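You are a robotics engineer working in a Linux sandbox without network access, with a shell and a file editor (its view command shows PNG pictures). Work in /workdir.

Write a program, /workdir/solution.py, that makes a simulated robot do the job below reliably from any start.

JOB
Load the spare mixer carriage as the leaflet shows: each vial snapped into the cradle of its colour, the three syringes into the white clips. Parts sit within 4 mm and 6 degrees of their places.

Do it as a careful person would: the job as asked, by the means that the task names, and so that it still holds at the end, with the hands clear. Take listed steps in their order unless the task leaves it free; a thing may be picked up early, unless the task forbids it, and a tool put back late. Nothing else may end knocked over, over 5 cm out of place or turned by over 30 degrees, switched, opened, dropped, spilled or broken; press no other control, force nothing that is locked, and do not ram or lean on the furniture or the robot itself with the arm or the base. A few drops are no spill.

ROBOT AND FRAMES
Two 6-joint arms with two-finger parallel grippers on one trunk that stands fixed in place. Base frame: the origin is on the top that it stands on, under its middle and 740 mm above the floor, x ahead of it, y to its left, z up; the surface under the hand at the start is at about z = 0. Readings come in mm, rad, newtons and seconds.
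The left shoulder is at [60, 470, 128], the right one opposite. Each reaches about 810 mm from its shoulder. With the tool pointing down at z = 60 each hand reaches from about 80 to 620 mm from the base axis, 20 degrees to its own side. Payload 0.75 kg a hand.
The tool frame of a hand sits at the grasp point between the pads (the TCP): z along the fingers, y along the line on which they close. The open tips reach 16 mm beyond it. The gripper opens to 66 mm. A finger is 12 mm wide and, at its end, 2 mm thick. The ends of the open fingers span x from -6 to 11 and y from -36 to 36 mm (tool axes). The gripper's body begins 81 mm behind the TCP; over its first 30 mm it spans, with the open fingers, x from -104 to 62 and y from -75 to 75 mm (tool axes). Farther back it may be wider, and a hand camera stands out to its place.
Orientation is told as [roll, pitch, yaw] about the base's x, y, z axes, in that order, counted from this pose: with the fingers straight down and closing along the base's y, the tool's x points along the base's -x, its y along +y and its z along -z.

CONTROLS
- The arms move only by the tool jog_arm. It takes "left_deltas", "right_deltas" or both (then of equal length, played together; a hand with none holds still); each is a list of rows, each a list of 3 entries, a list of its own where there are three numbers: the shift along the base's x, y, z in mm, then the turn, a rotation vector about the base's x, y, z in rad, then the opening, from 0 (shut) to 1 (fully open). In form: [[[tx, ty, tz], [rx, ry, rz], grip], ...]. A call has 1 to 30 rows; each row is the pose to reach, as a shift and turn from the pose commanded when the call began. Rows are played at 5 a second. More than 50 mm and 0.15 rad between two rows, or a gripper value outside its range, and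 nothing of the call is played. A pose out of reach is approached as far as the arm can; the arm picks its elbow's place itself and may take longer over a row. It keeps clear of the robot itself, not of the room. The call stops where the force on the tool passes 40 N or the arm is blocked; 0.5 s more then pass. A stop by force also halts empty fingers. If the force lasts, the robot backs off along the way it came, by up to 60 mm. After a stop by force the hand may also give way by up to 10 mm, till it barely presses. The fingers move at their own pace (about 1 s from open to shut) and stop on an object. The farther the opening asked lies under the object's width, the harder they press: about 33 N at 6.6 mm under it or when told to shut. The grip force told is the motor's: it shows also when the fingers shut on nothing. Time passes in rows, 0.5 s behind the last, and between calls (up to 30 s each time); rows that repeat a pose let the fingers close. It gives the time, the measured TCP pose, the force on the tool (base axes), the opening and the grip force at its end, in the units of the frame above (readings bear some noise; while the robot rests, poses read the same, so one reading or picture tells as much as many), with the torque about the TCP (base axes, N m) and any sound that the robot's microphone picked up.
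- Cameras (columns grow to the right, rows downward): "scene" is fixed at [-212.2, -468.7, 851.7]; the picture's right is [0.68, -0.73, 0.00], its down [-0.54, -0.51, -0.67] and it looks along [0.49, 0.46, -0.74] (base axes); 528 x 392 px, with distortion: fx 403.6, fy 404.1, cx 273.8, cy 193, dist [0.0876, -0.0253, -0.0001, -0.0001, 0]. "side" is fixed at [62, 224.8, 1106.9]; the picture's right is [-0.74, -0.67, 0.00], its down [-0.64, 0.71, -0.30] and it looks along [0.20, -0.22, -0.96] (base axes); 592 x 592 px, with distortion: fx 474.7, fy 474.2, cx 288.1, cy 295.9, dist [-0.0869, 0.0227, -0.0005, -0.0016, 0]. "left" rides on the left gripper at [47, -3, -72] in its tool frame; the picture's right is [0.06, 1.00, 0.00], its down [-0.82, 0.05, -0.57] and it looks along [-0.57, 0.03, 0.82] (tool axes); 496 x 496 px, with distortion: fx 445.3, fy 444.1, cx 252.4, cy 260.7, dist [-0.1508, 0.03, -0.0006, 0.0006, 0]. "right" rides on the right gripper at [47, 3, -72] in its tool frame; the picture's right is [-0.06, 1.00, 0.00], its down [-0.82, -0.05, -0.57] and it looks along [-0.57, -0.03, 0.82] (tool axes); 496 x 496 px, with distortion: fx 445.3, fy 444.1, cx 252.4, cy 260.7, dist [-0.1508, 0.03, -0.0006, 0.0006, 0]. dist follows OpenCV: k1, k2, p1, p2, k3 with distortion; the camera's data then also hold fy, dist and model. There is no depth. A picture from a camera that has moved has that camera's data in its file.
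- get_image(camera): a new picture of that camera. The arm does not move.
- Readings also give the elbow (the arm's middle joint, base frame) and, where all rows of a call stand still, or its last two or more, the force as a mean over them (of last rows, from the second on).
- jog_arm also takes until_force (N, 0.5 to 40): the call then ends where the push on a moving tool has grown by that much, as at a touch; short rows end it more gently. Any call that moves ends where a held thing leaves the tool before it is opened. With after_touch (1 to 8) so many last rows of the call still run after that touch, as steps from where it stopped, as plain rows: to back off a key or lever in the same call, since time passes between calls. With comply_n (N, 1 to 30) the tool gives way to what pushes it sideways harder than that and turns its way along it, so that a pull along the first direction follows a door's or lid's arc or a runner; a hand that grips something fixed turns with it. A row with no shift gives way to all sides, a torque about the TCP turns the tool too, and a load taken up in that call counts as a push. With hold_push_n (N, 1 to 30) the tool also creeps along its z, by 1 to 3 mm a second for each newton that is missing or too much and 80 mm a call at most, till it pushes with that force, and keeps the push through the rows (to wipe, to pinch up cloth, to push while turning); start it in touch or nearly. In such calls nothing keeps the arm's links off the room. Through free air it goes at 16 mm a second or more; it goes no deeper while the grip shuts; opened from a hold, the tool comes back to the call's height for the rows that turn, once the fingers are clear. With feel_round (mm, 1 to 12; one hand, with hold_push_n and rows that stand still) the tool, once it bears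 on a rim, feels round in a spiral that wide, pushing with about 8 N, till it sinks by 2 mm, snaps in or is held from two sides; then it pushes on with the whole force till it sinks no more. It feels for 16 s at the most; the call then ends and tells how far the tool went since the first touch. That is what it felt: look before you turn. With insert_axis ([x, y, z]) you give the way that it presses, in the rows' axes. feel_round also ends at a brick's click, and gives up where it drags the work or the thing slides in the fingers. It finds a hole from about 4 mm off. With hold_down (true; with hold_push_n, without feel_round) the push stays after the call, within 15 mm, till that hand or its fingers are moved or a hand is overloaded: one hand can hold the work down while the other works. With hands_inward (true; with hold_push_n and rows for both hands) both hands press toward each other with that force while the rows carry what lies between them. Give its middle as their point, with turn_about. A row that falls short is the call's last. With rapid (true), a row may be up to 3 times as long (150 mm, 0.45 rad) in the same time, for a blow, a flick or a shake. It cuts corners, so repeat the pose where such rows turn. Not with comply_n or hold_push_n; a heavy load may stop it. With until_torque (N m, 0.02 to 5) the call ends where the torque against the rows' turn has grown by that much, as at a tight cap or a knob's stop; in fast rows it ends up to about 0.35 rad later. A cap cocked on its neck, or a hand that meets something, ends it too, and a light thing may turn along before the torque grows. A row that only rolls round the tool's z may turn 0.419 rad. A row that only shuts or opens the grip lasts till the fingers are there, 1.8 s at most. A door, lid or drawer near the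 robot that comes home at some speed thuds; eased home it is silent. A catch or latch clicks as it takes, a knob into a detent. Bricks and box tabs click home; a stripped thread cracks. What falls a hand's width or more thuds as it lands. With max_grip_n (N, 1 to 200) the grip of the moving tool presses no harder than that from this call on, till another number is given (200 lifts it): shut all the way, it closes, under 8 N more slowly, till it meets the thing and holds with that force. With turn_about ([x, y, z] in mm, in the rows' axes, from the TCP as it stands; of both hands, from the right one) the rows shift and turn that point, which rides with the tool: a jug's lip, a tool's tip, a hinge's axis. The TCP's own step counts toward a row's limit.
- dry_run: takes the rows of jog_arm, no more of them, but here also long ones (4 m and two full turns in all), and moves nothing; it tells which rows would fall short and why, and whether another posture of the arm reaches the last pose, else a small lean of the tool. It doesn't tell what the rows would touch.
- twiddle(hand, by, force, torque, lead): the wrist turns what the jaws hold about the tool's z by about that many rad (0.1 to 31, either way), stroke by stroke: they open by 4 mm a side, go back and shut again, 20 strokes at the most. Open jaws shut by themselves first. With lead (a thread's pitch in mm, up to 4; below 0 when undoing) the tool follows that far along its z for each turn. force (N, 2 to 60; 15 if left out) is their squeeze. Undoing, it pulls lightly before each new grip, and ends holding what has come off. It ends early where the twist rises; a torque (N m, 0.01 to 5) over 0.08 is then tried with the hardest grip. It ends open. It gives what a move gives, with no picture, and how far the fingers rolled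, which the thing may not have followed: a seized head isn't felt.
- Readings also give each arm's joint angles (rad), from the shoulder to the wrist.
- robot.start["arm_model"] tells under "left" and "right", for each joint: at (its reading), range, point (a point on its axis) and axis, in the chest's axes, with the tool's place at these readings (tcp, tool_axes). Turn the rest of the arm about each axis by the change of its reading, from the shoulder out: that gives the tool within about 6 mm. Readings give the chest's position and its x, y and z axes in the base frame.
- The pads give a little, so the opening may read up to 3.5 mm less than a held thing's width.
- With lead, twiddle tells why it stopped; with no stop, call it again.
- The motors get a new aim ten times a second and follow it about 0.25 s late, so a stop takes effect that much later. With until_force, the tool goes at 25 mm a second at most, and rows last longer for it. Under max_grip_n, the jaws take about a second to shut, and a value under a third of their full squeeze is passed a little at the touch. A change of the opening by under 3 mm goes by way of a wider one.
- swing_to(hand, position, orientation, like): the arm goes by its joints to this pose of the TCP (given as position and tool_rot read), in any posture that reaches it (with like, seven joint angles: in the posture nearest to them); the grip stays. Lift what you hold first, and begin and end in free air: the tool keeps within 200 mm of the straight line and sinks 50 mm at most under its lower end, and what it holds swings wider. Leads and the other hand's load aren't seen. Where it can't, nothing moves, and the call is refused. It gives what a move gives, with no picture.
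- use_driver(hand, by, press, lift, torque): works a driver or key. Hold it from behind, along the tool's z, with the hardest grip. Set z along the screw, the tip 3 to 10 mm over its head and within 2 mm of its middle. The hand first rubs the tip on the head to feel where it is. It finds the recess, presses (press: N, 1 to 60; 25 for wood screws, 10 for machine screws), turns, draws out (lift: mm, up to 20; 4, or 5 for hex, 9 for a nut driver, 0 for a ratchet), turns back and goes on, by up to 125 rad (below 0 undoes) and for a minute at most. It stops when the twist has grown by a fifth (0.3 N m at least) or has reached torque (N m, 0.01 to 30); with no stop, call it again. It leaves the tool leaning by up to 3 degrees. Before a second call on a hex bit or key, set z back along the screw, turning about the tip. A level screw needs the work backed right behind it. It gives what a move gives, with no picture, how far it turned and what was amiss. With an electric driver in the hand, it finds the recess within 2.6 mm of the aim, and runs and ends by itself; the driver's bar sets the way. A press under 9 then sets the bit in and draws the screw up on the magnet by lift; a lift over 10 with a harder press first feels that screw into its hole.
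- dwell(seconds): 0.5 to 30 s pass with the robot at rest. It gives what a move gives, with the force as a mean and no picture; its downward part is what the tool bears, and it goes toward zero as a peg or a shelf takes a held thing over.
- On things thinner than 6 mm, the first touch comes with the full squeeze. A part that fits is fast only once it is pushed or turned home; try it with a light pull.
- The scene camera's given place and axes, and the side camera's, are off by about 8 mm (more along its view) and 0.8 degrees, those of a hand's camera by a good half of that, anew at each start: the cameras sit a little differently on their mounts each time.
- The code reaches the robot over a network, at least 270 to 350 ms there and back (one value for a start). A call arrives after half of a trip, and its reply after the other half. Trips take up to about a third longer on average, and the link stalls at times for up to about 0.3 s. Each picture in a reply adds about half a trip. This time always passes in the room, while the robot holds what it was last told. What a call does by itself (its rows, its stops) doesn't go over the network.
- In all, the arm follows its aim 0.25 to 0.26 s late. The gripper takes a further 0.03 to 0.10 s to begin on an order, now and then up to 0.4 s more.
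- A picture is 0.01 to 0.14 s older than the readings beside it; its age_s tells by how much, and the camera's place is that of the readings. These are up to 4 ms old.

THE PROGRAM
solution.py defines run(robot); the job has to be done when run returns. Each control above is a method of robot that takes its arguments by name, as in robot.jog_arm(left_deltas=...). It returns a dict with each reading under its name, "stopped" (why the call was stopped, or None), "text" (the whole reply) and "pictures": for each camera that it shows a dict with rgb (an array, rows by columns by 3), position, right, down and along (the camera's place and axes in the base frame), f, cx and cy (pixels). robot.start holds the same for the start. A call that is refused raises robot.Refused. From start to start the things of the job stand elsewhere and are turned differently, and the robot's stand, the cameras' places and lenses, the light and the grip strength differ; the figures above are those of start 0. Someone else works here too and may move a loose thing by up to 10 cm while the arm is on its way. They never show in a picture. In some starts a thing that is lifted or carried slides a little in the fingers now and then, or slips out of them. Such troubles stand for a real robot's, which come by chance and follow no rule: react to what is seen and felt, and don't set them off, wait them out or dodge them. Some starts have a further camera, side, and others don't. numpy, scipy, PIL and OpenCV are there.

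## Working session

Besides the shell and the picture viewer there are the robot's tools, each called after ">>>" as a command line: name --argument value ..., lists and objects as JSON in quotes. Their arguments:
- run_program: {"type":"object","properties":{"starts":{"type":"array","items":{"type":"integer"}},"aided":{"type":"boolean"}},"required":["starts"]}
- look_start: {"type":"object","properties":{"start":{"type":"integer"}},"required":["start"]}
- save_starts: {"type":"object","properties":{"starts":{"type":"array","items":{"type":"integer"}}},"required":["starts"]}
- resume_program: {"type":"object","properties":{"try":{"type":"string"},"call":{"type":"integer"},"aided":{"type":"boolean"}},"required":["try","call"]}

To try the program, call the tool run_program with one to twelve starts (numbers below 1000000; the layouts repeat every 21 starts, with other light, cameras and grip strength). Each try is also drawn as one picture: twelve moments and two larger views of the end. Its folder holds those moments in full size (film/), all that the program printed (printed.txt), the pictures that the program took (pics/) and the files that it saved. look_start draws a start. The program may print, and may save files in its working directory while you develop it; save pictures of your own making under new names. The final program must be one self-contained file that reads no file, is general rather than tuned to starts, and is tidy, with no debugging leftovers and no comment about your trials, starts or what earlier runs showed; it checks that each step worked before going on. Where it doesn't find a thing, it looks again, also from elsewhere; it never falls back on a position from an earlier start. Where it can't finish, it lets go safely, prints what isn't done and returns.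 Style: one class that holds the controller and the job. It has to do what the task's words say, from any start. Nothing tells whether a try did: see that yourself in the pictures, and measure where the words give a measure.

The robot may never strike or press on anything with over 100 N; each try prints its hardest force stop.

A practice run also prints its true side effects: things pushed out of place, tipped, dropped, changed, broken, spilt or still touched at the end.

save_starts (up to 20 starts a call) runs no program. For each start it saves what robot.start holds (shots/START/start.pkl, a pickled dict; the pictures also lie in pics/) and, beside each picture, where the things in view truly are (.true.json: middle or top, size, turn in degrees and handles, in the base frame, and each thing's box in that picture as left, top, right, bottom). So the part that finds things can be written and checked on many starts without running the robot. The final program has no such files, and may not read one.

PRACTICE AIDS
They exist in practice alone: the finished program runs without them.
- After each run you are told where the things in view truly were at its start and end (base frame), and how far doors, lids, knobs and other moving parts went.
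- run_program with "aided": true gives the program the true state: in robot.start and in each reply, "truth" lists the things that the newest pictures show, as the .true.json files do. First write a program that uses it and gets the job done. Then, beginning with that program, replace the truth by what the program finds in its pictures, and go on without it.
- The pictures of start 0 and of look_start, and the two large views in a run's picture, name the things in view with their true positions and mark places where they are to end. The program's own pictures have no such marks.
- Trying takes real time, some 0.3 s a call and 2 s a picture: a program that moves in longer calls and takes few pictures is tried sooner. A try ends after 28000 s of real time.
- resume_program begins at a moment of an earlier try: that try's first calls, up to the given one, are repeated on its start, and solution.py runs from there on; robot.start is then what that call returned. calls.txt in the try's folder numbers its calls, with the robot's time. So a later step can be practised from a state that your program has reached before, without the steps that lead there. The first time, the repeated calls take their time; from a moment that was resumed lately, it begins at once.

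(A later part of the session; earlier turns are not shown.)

>>> run_program --starts '[40,41,42,43,44,45,46]'

```text
start 40: the program ran to its end; ended at 798 s after 354 calls; force stops 0; side effects: none; picture: runs/023_start40/film.png
truly, at the start (base frame, mm): green-capped vial middle [175.0, 224.0, 55.0], turned 98.0 degrees; yellow-capped vial middle [106.0, 1.0, 55.0], turned 148.0 degrees; red-capped vial middle [371.0, 348.0, 55.0], turned -17.0 degrees; blue-capped vial middle [217.0, 490.0, 55.0], turned -143.0 degrees; diluent syringe middle [215.0, -274.0, 9.0], turned -85.0 degrees; diluent syringe middle [383.0, -363.0, 9.0], turned -87.0 degrees; diluent syringe middle [256.0, -466.0, 9.0], turned -73.0 degrees; yellow cradle right clip middle [316.0, 79.0, 82.0], turned to -0.0 degrees (shut 0.0, open 14.0); yellow cradle left clip middle [316.0, 133.0, 82.0], turned to -0.0 degrees (shut 0.0, open 14.0); red cradle left clip middle [316.0, 56.0, 82.0], turned to -0.0 degrees (shut 0.0, open 14.0); green cradle right clip middle [316.0, 156.0, 82.0], turned to -0.0 degrees (shut 0.0, open 14.0); red cradle right clip middle [316.0, 2.0, 82.0], turned to -0.0 degrees (shut 0.0, open 14.0); green cradle left clip middle [316.0, 210.0, 82.0], turned to -0.0 degrees (shut 0.0, open 14.0); blue cradle left clip middle [316.0, -21.0, 82.0], turned to -0.0 degrees (shut 0.0, open 14.0); blue cradle right clip middle [316.0, -75.0, 82.0], turned to -0.0 degrees (shut 0.0, open 14.0); carriage first clip left jaw middle [253.0, -104.0, 68.0], turned to -0.0 degrees (shut 0.0, open 14.0)
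truly, at the end (base frame, mm): green-capped vial middle [277.0, 183.0, 74.0], turned -90.0 degrees; yellow-capped vial middle [277.0, 106.0, 74.0], turned 90.0 degrees; red-capped vial middle [276.0, 29.0, 74.0], turned -90.0 degrees; blue-capped vial middle [277.0, -48.0, 74.0], turned -90.0 degrees; diluent syringe middle [284.0, -214.0, 71.0], turned -90.0 degrees; diluent syringe middle [285.0, -114.0, 71.0], turned -90.0 degrees; diluent syringe middle [285.0, -164.0, 71.0], turned -90.0 degrees; carriage third clip right jaw middle [253.0, -224.0, 68.0], turned to -0.0 degrees (shut 0.0, open 14.0); green cradle left clip middle [316.0, 210.0, 82.0], turned to -0.0 degrees (shut 0.0, open 14.0); carriage third clip left jaw middle [253.0, -204.0, 68.0], turned to -0.0 degrees (shut 0.0, open 14.0)
truly, parts that move: yellow cradle right clip turns from 0 (shut) to 14 (open) degrees: -0 at the start, -0 to 3.2 on the way, -0 at the end; yellow cradle left clip turns from 0 (shut) to 14 (open) degrees: -0 at the start, -0 to 5.5 on the way, -0 at the end; red cradle left clip turns from 0 (shut) to 14 (open) degrees: -0 at the start, -0 to 5.7 on the way, -0 at the end; green cradle right clip turns from 0 (shut) to 14 (open) degrees: -0 at the start, -0 to 4.8 on the way, -0 at the end; red cradle right clip turns from 0 (shut) to 14 (open) degrees: -0 at the start, -0 to 4.9 on the way, -0 at the end; green cradle left clip turns from 0 (shut) to 14 (open) degrees: -0 at the start, -0 to 4.3 on the way, -0 at the end; blue cradle left clip turns from 0 (shut) to 14 (open) degrees: -0 at the start, -0 to 6.2 on the way, -0 at the end; blue cradle right clip turns from 0 (shut) to 14 (open) degrees: -0 at the start, -0 to 5 on the way, -0 at the end
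The carriage is loaded.

start 41: the program ran to its end; ended at 730 s after 325 calls; force stops 0; side effects: none; picture: runs/023_start41/film.png
truly, at the start (base frame, mm): green-capped vial middle [268.0, 620.0, 55.0], turned 163.0 degrees; yellow-capped vial middle [403.0, 342.0, 55.0], turned 55.0 degrees; red-capped vial middle [408.0, 87.0, 55.0], turned 87.0 degrees; blue-capped vial middle [405.0, 493.0, 55.0], turned 3.0 degrees; diluent syringe middle [312.0, -194.0, 9.0], turned -88.0 degrees; diluent syringe middle [242.0, -254.0, 9.0], turned -83.0 degrees; diluent syringe middle [314.0, -334.0, 9.0], turned -83.0 degrees; yellow cradle left clip middle [316.0, 233.0, 82.0], turned to -0.0 degrees (shut 0.0, open 14.0); green cradle right clip middle [316.0, 256.0, 82.0], turned to -0.0 degrees (shut 0.0, open 14.0); yellow cradle right clip middle [316.0, 179.0, 82.0], turned to -0.0 degrees (shut 0.0, open 14.0); green cradle left clip middle [316.0, 310.0, 82.0], turned to -0.0 degrees (shut 0.0, open 14.0); red cradle left clip middle [316.0, 156.0, 82.0], turned to -0.0 degrees (shut 0.0, open 14.0); carriage third clip right jaw middle [253.0, -124.0, 68.0], turned to -0.0 degrees (shut 0.0, open 14.0); carriage third clip left jaw middle [253.0, -104.0, 68.0], turned to -0.0 degrees (shut 0.0, open 14.0); carriage second clip right jaw middle [253.0, -74.0, 68.0], turned to -0.0 degrees (shut 0.0, open 14.0); carriage second clip left jaw middle [253.0, -54.0, 68.0], turned to -0.0 degrees (shut 0.0, open 14.0)
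truly, at the end (base frame, mm): green-capped vial middle [277.0, 283.0, 74.0], turned 90.0 degrees; yellow-capped vial middle [277.0, 206.0, 74.0], turned -90.0 degrees; red-capped vial middle [276.0, 129.0, 75.0], turned 90.0 degrees; blue-capped vial middle [277.0, 52.0, 74.0], turned -90.0 degrees; diluent syringe middle [286.0, -114.0, 71.0], turned -90.0 degrees; diluent syringe middle [285.0, -64.0, 71.0], turned -90.0 degrees; diluent syringe middle [284.0, -14.0, 71.0], turned -90.0 degrees; green cradle left clip middle [316.0, 310.0, 82.0], turned to -0.0 degrees (shut 0.0, open 14.0); green cradle right clip middle [316.0, 256.0, 82.0], turned to -0.0 degrees (shut 0.0, open 14.0); yellow cradle left clip middle [316.0, 233.0, 82.0], turned to -0.0 degrees (shut 0.0, open 14.0)
truly, parts that move: yellow cradle left clip turns from 0 (shut) to 14 (open) degrees: -0 at the start, -0 to 4.3 on the way, -0 at the end; green cradle right clip turns from 0 (shut) to 14 (open) degrees: -0 at the start, -0 to 4.5 on the way, -0 at the end; yellow cradle right clip turns from 0 (shut) to 14 (open) degrees: -0 at the start, -0 to 3.7 on the way, -0 at the end; green cradle left clip turns from 0 (shut) to 14 (open) degrees: -0 at the start, -0 to 5 on the way, -0 at the end; red cradle left clip turns from 0 (shut) to 14 (open) degrees: -0 at the start, -0 to 5.7 on the way, -0 at the end; carriage third clip right jaw turns from 0 (shut) to 14 (open) degrees: -0 at the start, -0 to -0 on the way, -0 at the end; carriage third clip left jaw turns from 0 (shut) to 14 (open) degrees: -0 at the start, -0 to 2.1 on the way, -0 at the end; carriage second clip right jaw turns from 0 (shut) to 14 (open) degrees: -0 at the start, -0 to 0.8 on the way, -0 at the end
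The carriage is loaded.

start 42: the program ran to its end; ended at 724 s after 312 calls; force stops 0; side effects: none; picture: runs/023_start42/film.png
truly, at the start (base frame, mm): green-capped vial middle [318.0, 468.0, 55.0], turned 74.0 degrees; yellow-capped vial middle [371.0, 70.0, 55.0], turned -135.0 degrees; red-capped vial middle [346.0, 373.0, 55.0], turned 31.0 degrees; blue-capped vial middle [419.0, 227.0, 55.0], turned -56.0 degrees; diluent syringe middle [274.0, -279.0, 9.0], turned -88.0 degrees; diluent syringe middle [263.0, -334.0, 9.0], turned -90.0 degrees; diluent syringe middle [272.0, -406.0, 9.0], turned -80.0 degrees; green cradle right clip middle [316.0, 156.0, 82.0], turned to -0.0 degrees (shut 0.0, open 14.0); yellow cradle left clip middle [316.0, 133.0, 82.0], turned to -0.0 degrees (shut 0.0, open 14.0); blue cradle right clip middle [316.0, -75.0, 82.0], turned to -0.0 degrees (shut 0.0, open 14.0); green cradle left clip middle [316.0, 210.0, 82.0], turned to -0.0 degrees (shut 0.0, open 14.0); yellow cradle right clip middle [316.0, 79.0, 82.0], turned to -0.0 degrees (shut 0.0, open 14.0); blue cradle left clip middle [316.0, -21.0, 82.0], turned to -0.0 degrees (shut 0.0, open 14.0); red cradle left clip middle [316.0, 56.0, 82.0], turned to -0.0 degrees (shut 0.0, open 14.0); red cradle right clip middle [316.0, 2.0, 82.0], turned to -0.0 degrees (shut 0.0, open 14.0); leaflet middle [588.0, -40.0, 133.0], turned -94.0 degrees
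truly, at the end (base frame, mm): green-capped vial middle [277.0, 183.0, 74.0], turned -90.0 degrees; yellow-capped vial middle [277.0, 106.0, 74.0], turned -90.0 degrees; red-capped vial middle [277.0, 29.0, 74.0], turned -90.0 degrees; blue-capped vial middle [276.0, -48.0, 74.0], turned -90.0 degrees; diluent syringe middle [285.0, -214.0, 71.0], turned -90.0 degrees; diluent syringe middle [284.0, -114.0, 71.0], turned -90.0 degrees; diluent syringe middle [285.0, -164.0, 71.0], turned -90.0 degrees; green cradle left clip middle [316.0, 210.0, 82.0], turned to -0.0 degrees (shut 0.0, open 14.0)
truly, parts that move: green cradle right clip turns from 0 (shut) to 14 (open) degrees: -0 at the start, -0 to 3.4 on the way, -0 at the end; yellow cradle left clip turns from 0 (shut) to 14 (open) degrees: -0 at the start, -0 to 5.2 on the way, -0 at the end; blue cradle right clip turns from 0 (shut) to 14 (open) degrees: -0 at the start, -0 to 6.9 on the way, -0 at the end; green cradle left clip turns from 0 (shut) to 14 (open) degrees: -0 at the start, -0 to 5.6 on the way, -0 at the end; yellow cradle right clip turns from 0 (shut) to 14 (open) degrees: -0 at the start, -0 to 3.5 on the way, -0 at the end; blue cradle left clip turns from 0 (shut) to 14 (open) degrees: -0 at the start, -0 to 5.2 on the way, -0 at the end; red cradle left clip turns from 0 (shut) to 14 (open) degrees: -0 at the start, -0 to 4.5 on the way, -0 at the end; red cradle right clip turns from 0 (shut) to 14 (open) degrees: -0 at the start, -0 to 8 on the way, -0 at the end
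The carriage is loaded.

start 43: the program ran to its end; ended at 904 s after 388 calls; force stops 0; side effects: none; picture: runs/023_start43/film.png
truly, at the start (base frame, mm): green-capped vial middle [219.0, 178.0, 55.0], turned -176.0 degrees; yellow-capped vial middle [244.0, -58.0, 55.0], turned 8.0 degrees; red-capped vial middle [378.0, 211.0, 55.0], turned -95.0 degrees; blue-capped vial middle [435.0, -34.0, 55.0], turned 37.0 degrees; diluent syringe middle [266.0, -365.0, 9.0], turned -89.0 degrees; diluent syringe middle [292.0, -467.0, 9.0], turned -84.0 degrees; diluent syringe middle [245.0, -560.0, 9.0], turned -83.0 degrees; carriage second clip right jaw middle [303.0, -274.0, 68.0], turned to -0.0 degrees (shut 0.0, open 14.0); carriage third clip left jaw middle [303.0, -304.0, 68.0], turned to -0.0 degrees (shut 0.0, open 14.0); carriage second clip left jaw middle [303.0, -254.0, 68.0], turned to -0.0 degrees (shut 0.0, open 14.0); carriage third clip right jaw middle [303.0, -324.0, 68.0], turned to -0.0 degrees (shut 0.0, open 14.0); carriage first clip right jaw middle [303.0, -224.0, 68.0], turned to -0.0 degrees (shut 0.0, open 14.0); carriage first clip left jaw middle [303.0, -204.0, 68.0], turned to -0.0 degrees (shut 0.0, open 14.0); blue cradle right clip middle [366.0, -175.0, 82.0], turned to -0.0 degrees (shut 0.0, open 14.0); blue cradle left clip middle [366.0, -121.0, 82.0], turned to -0.0 degrees (shut 0.0, open 14.0); red cradle right clip middle [366.0, -98.0, 82.0], turned to -0.0 degrees (shut 0.0, open 14.0)
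truly, at the end (base frame, mm): green-capped vial middle [327.0, 83.0, 74.0], turned 90.0 degrees; yellow-capped vial middle [326.0, 6.0, 74.0], turned -90.0 degrees; red-capped vial middle [327.0, -71.0, 74.0], turned 90.0 degrees; blue-capped vial middle [327.0, -148.0, 74.0], turned 90.0 degrees; diluent syringe middle [335.0, -314.0, 71.0], turned -90.0 degrees; diluent syringe middle [335.0, -264.0, 71.0], turned -90.0 degrees; diluent syringe middle [334.0, -214.0, 71.0], turned -90.0 degrees; carriage third clip left jaw middle [303.0, -304.0, 68.0], turned to -0.0 degrees (shut 0.0, open 14.0); carriage second clip right jaw middle [303.0, -274.0, 68.0], turned to -0.0 degrees (shut 0.0, open 14.0); carriage second clip left jaw middle [303.0, -254.0, 68.0], turned to -0.0 degrees (shut 0.0, open 14.0); carriage first clip right jaw middle [303.0, -224.0, 68.0], turned to -0.0 degrees (shut 0.0, open 14.0); carriage first clip left jaw middle [303.0, -204.0, 68.0], turned to -0.0 degrees (shut 0.0, open 14.0)
truly, parts that move: carriage second clip right jaw turns from 0 (shut) to 14 (open) degrees: -0 at the start, -0 to 0.8 on the way, -0 at the end; carriage third clip left jaw turns from 0 (shut) to 14 (open) degrees: -0 at the start, -0 to 3.3 on the way, -0 at the end; carriage second clip left jaw turns from 0 (shut) to 14 (open) degrees: -0 at the start, -0 to 0.8 on the way, -0 at the end; carriage third clip right jaw turns from 0 (shut) to 14 (open) degrees: -0 at the start, -0 to 0.6 on the way, -0 at the end; carriage first clip right jaw turns from 0 (shut) to 14 (open) degrees: -0 at the start, -0 to -0 on the way, -0 at the end; carriage first clip left jaw turns from 0 (shut) to 14 (open) degrees: -0 at the start, -0 to 2.6 on the way, -0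 at the end; blue cradle right clip turns from 0 (shut) to 14 (open) degrees: -0 at the start, -0 to 4.3 on the way, -0 at the end; blue cradle left clip turns from 0 (shut) to 14 (open) degrees: -0 at the start, -0 to 3.9 on the way, -0 at the end
Trouble: the left arm does not reach that far
The carriage is loaded.

start 44: the program ran to its end; ended at 811 s after 357 calls; force stops 0; side effects: none; picture: runs/023_start44/film.png
truly, at the start (base frame, mm): green-capped vial middle [190.0, 421.0, 55.0], turned 8.0 degrees; yellow-capped vial middle [210.0, 123.0, 55.0], turned -179.0 degrees; red-capped vial middle [381.0, 385.0, 55.0], turned 43.0 degrees; blue-capped vial middle [415.0, 300.0, 55.0], turned 85.0 degrees; diluent syringe middle [307.0, -269.0, 9.0], turned -93.0 degrees; diluent syringe middle [432.0, -360.0, 9.0], turned -93.0 degrees; diluent syringe middle [258.0, -420.0, 9.0], turned -103.0 degrees; green cradle left clip middle [366.0, 210.0, 82.0], turned to -0.0 degrees (shut 0.0, open 14.0); green cradle right clip middle [366.0, 156.0, 82.0], turned to -0.0 degrees (shut 0.0, open 14.0); yellow cradle left clip middle [366.0, 133.0, 82.0], turned to -0.0 degrees (shut 0.0, open 14.0); yellow cradle right clip middle [366.0, 79.0, 82.0], turned to -0.0 degrees (shut 0.0, open 14.0); red cradle left clip middle [366.0, 56.0, 82.0], turned to -0.0 degrees (shut 0.0, open 14.0); red cradle right clip middle [366.0, 2.0, 82.0], turned to -0.0 degrees (shut 0.0, open 14.0); blue cradle left clip middle [366.0, -21.0, 82.0], turned to -0.0 degrees (shut 0.0, open 14.0); blue cradle right clip middle [366.0, -75.0, 82.0], turned to -0.0 degrees (shut 0.0, open 14.0); carriage first clip left jaw middle [303.0, -104.0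, 68.0], turned to -0.0 degrees (shut 0.0, open 14.0)
truly, at the end (base frame, mm): green-capped vial middle [327.0, 183.0, 74.0], turned -90.0 degrees; yellow-capped vial middle [327.0, 106.0, 75.0], turned 90.0 degrees; red-capped vial middle [327.0, 29.0, 75.0], turned -90.0 degrees; blue-capped vial middle [326.0, -48.0, 74.0], turned 90.0 degrees; diluent syringe middle [335.0, -214.0, 71.0], turned -90.0 degrees; diluent syringe middle [335.0, -114.0, 71.0], turned -90.0 degrees; diluent syringe middle [336.0, -164.0, 71.0], turned -90.0 degrees; green cradle left clip middle [366.0, 210.0, 82.0], turned to -0.0 degrees (shut 0.0, open 14.0)
truly, parts that move: green cradle left clip turns from 0 (shut) to 14 (open) degrees: -0 at the start, -0 to 3.7 on the way, -0 at the end; green cradle right clip turns from 0 (shut) to 14 (open) degrees: -0 at the start, -0 to 4.3 on the way, -0 at the end; yellow cradle left clip turns from 0 (shut) to 14 (open) degrees: -0 at the start, -0 to 5.7 on the way, -0 at the end; yellow cradle right clip turns from 0 (shut) to 14 (open) degrees: -0 at the start, -0 to 4.4 on the way, -0 at the end; red cradle left clip turns from 0 (shut) to 14 (open) degrees: -0 at the start, -0 to 6.9 on the way, -0 at the end; red cradle right clip turns from 0 (shut) to 14 (open) degrees: -0 at the start, -0 to 3.8 on the way, -0 at the end; blue cradle left clip turns from 0 (shut) to 14 (open) degrees: -0 at the start, -0 to 6.5 on the way, -0 at the end; blue cradle right clip turns from 0 (shut) to 14 (open) degrees: -0 at the start, -0 to 5.9 on the way, -0 at the end
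The carriage is loaded.

start 45: the program ran to its end; ended at 780 s after 346 calls; force stops 0; side effects: none; picture: runs/023_start45/film.png
truly, at the start (base frame, mm): green-capped vial middle [430.0, 258.0, 55.0], turned 92.0 degrees; yellow-capped vial middle [266.0, 116.0, 55.0], turned 46.0 degrees; red-capped vial middle [582.0, 339.0, 55.0], turned -37.0 degrees; blue-capped vial middle [335.0, 365.0, 55.0], turned 108.0 degrees; diluent syringe middle [500.0, -369.0, 9.0], turned -95.0 degrees; diluent syringe middle [397.0, -439.0, 9.0], turned -99.0 degrees; diluent syringe middle [418.0, -566.0, 9.0], turned -113.0 degrees; green cradle right clip middle [416.0, 56.0, 82.0], turned to -0.0 degrees (shut 0.0, open 14.0); yellow cradle left clip middle [416.0, 33.0, 82.0], turned to -0.0 degrees (shut 0.0, open 14.0); carriage first clip left jaw middle [353.0, -204.0, 68.0], turned to -0.0 degrees (shut 0.0, open 14.0); green cradle left clip middle [416.0, 110.0, 82.0], turned to -0.0 degrees (shut 0.0, open 14.0); carriage first clip right jaw middle [353.0, -224.0, 68.0], turned to -0.0 degrees (shut 0.0, open 14.0); yellow cradle right clip middle [416.0, -21.0, 82.0], turned to -0.0 degrees (shut 0.0, open 14.0); blue cradle right clip middle [416.0, -175.0, 82.0], turned to -0.0 degrees (shut 0.0, open 14.0); carriage second clip left jaw middle [353.0, -254.0, 68.0], turned to -0.0 degrees (shut 0.0, open 14.0); red cradle left clip middle [416.0, -44.0, 82.0], turned to -0.0 degrees (shut 0.0, open 14.0)
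truly, at the end (base frame, mm): green-capped vial middle [377.0, 83.0, 74.0], turned 90.0 degrees; yellow-capped vial middle [376.0, 6.0, 75.0], turned -90.0 degrees; red-capped vial middle [377.0, -71.0, 74.0], turned -90.0 degrees; blue-capped vial middle [377.0, -148.0, 75.0], turned -90.0 degrees; diluent syringe middle [386.0, -214.0, 71.0], turned -90.0 degrees; diluent syringe middle [385.0, -264.0, 71.0], turned -90.0 degrees; diluent syringe middle [384.0, -314.0, 71.0], turned -90.0 degrees; carriage third clip left jaw middle [353.0, -304.0, 68.0], turned to -0.0 degrees (shut 0.0, open 14.0); carriage second clip left jaw middle [353.0, -254.0, 68.0], turned to -0.0 degrees (shut 0.0, open 14.0)
truly, parts that move: green cradle right clip turns from 0 (shut) to 14 (open) degrees: -0 at the start, -0 to 5.7 on the way, -0 at the end; yellow cradle left clip turns from 0 (shut) to 14 (open) degrees: -0 at the start, -0 to 7.2 on the way, -0 at the end; carriage first clip left jaw turns from 0 (shut) to 14 (open) degrees: -0 at the start, -0 to 3.1 on the way, -0 at the end; green cradle left clip turns from 0 (shut) to 14 (open) degrees: -0 at the start, -0 to 6.8 on the way, -0 at the end; carriage first clip right jaw turns from 0 (shut) to 14 (open) degrees: -0 at the start, -0 to 0.1 on the way, -0 at the end; yellow cradle right clip turns from 0 (shut) to 14 (open) degrees: -0 at the start, -0 to 5.1 on the way, -0 at the end; blue cradle right clip turns from 0 (shut) to 14 (open) degrees: -0 at the start, -0 to 5 on the way, -0 at the end; carriage second clip left jaw turns from 0 (shut) to 14 (open) degrees: -0 at the start, -0 to 1 on the way, -0 at the end
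The carriage is loaded.

start 46: the program ran to its end; ended at 915 s after 380 calls; force stops 0; side effects: none; picture: runs/023_start46/film.png
truly, at the start (base frame, mm): green-capped vial middle [509.0, 300.0, 55.0], turned 53.0 degrees; yellow-capped vial middle [489.0, -117.0, 55.0], turned -96.0 degrees; red-capped vial middle [258.0, 251.0, 55.0], turned 160.0 degrees; blue-capped vial middle [387.0, 397.0, 55.0], turned -105.0 degrees; diluent syringe middle [274.0, -268.0, 9.0], turned -92.0 degrees; diluent syringe middle [358.0, -381.0, 9.0], turned -94.0 degrees; diluent syringe middle [371.0, -483.0, 9.0], turned -91.0 degrees; carriage third clip left jaw middle [353.0, -254.0, 68.0], turned to -0.0 degrees (shut 0.0, open 14.0); carriage third clip right jaw middle [353.0, -274.0, 68.0], turned to -0.0 degrees (shut 0.0, open 14.0); carriage second clip right jaw middle [353.0, -224.0, 68.0], turned to -0.0 degrees (shut 0.0, open 14.0); carriage second clip left jaw middle [353.0, -204.0, 68.0], turned to -0.0 degrees (shut 0.0, open 14.0); carriage first clip right jaw middle [353.0, -174.0, 68.0], turned to -0.0 degrees (shut 0.0, open 14.0); green cradle right clip middle [416.0, 106.0, 82.0], turned to -0.0 degrees (shut 0.0, open 14.0); carriage first clip left jaw middle [353.0, -154.0, 68.0], turned to -0.0 degrees (shut 0.0, open 14.0); yellow cradle left clip middle [416.0, 83.0, 82.0], turned to -0.0 degrees (shut 0.0, open 14.0); green cradle left clip middle [416.0, 160.0, 82.0], turned to -0.0 degrees (shut 0.0, open 14.0)
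truly, at the end (base frame, mm): green-capped vial middle [377.0, 133.0, 75.0], turned -90.0 degrees; yellow-capped vial middle [376.0, 56.0, 75.0], turned -90.0 degrees; red-capped vial middle [377.0, -21.0, 74.0], turned -90.0 degrees; blue-capped vial middle [377.0, -98.0, 75.0], turned 90.0 degrees; diluent syringe middle [386.0, -214.0, 71.0], turned -90.0 degrees; diluent syringe middle [386.0, -164.0, 71.0], turned -90.0 degrees; diluent syringe middle [385.0, -264.0, 71.0], turned -90.0 degrees; carriage third clip right jaw middle [353.0, -274.0, 68.0], turned to -0.0 degrees (shut 0.0, open 14.0); carriage third clip left jaw middle [353.0, -254.0, 68.0], turned to -0.0 degrees (shut 0.0, open 14.0); carriage second clip right jaw middle [353.0, -224.0, 68.0], turned to -0.0 degrees (shut 0.0, open 14.0); carriage second clip left jaw middle [353.0, -204.0, 68.0], turned to -0.0 degrees (shut 0.0, open 14.0)
truly, parts that move: carriage third clip left jaw turns from 0 (shut) to 14 (open) degrees: -0 at the start, -0 to 0.9 on the way, -0 at the end; carriage third clip right jaw turns from 0 (shut) to 14 (open) degrees: -0 at the start, -0 to 2.1 on the way, -0 at the end; carriage second clip right jaw turns from 0 (shut) to 14 (open) degrees: -0 at the start, -0 to 1.4 on the way, -0 at the end; carriage second clip left jaw turns from 0 (shut) to 14 (open) degrees: -0 at the start, -0 to 0.5 on the way, -0 at the end; carriage first clip right jaw turns from 0 (shut) to 14 (open) degrees: -0 at the start, -0 to 1.2 on the way, -0 at the end; green cradle right clip turns from 0 (shut) to 14 (open) degrees: -0 at the start, -0 to 5.1 on the way, -0 at the end; carriage first clip left jaw turns from 0 (shut) to 14 (open) degrees: -0 at the start, -0 to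 0.1 on the way, -0 at the end; yellow cradle left clip turns from 0 (shut) to 14 (open) degrees: -0 at the start, -0 to 5.3 on the way, -0 at the end
The carriage is loaded.
```

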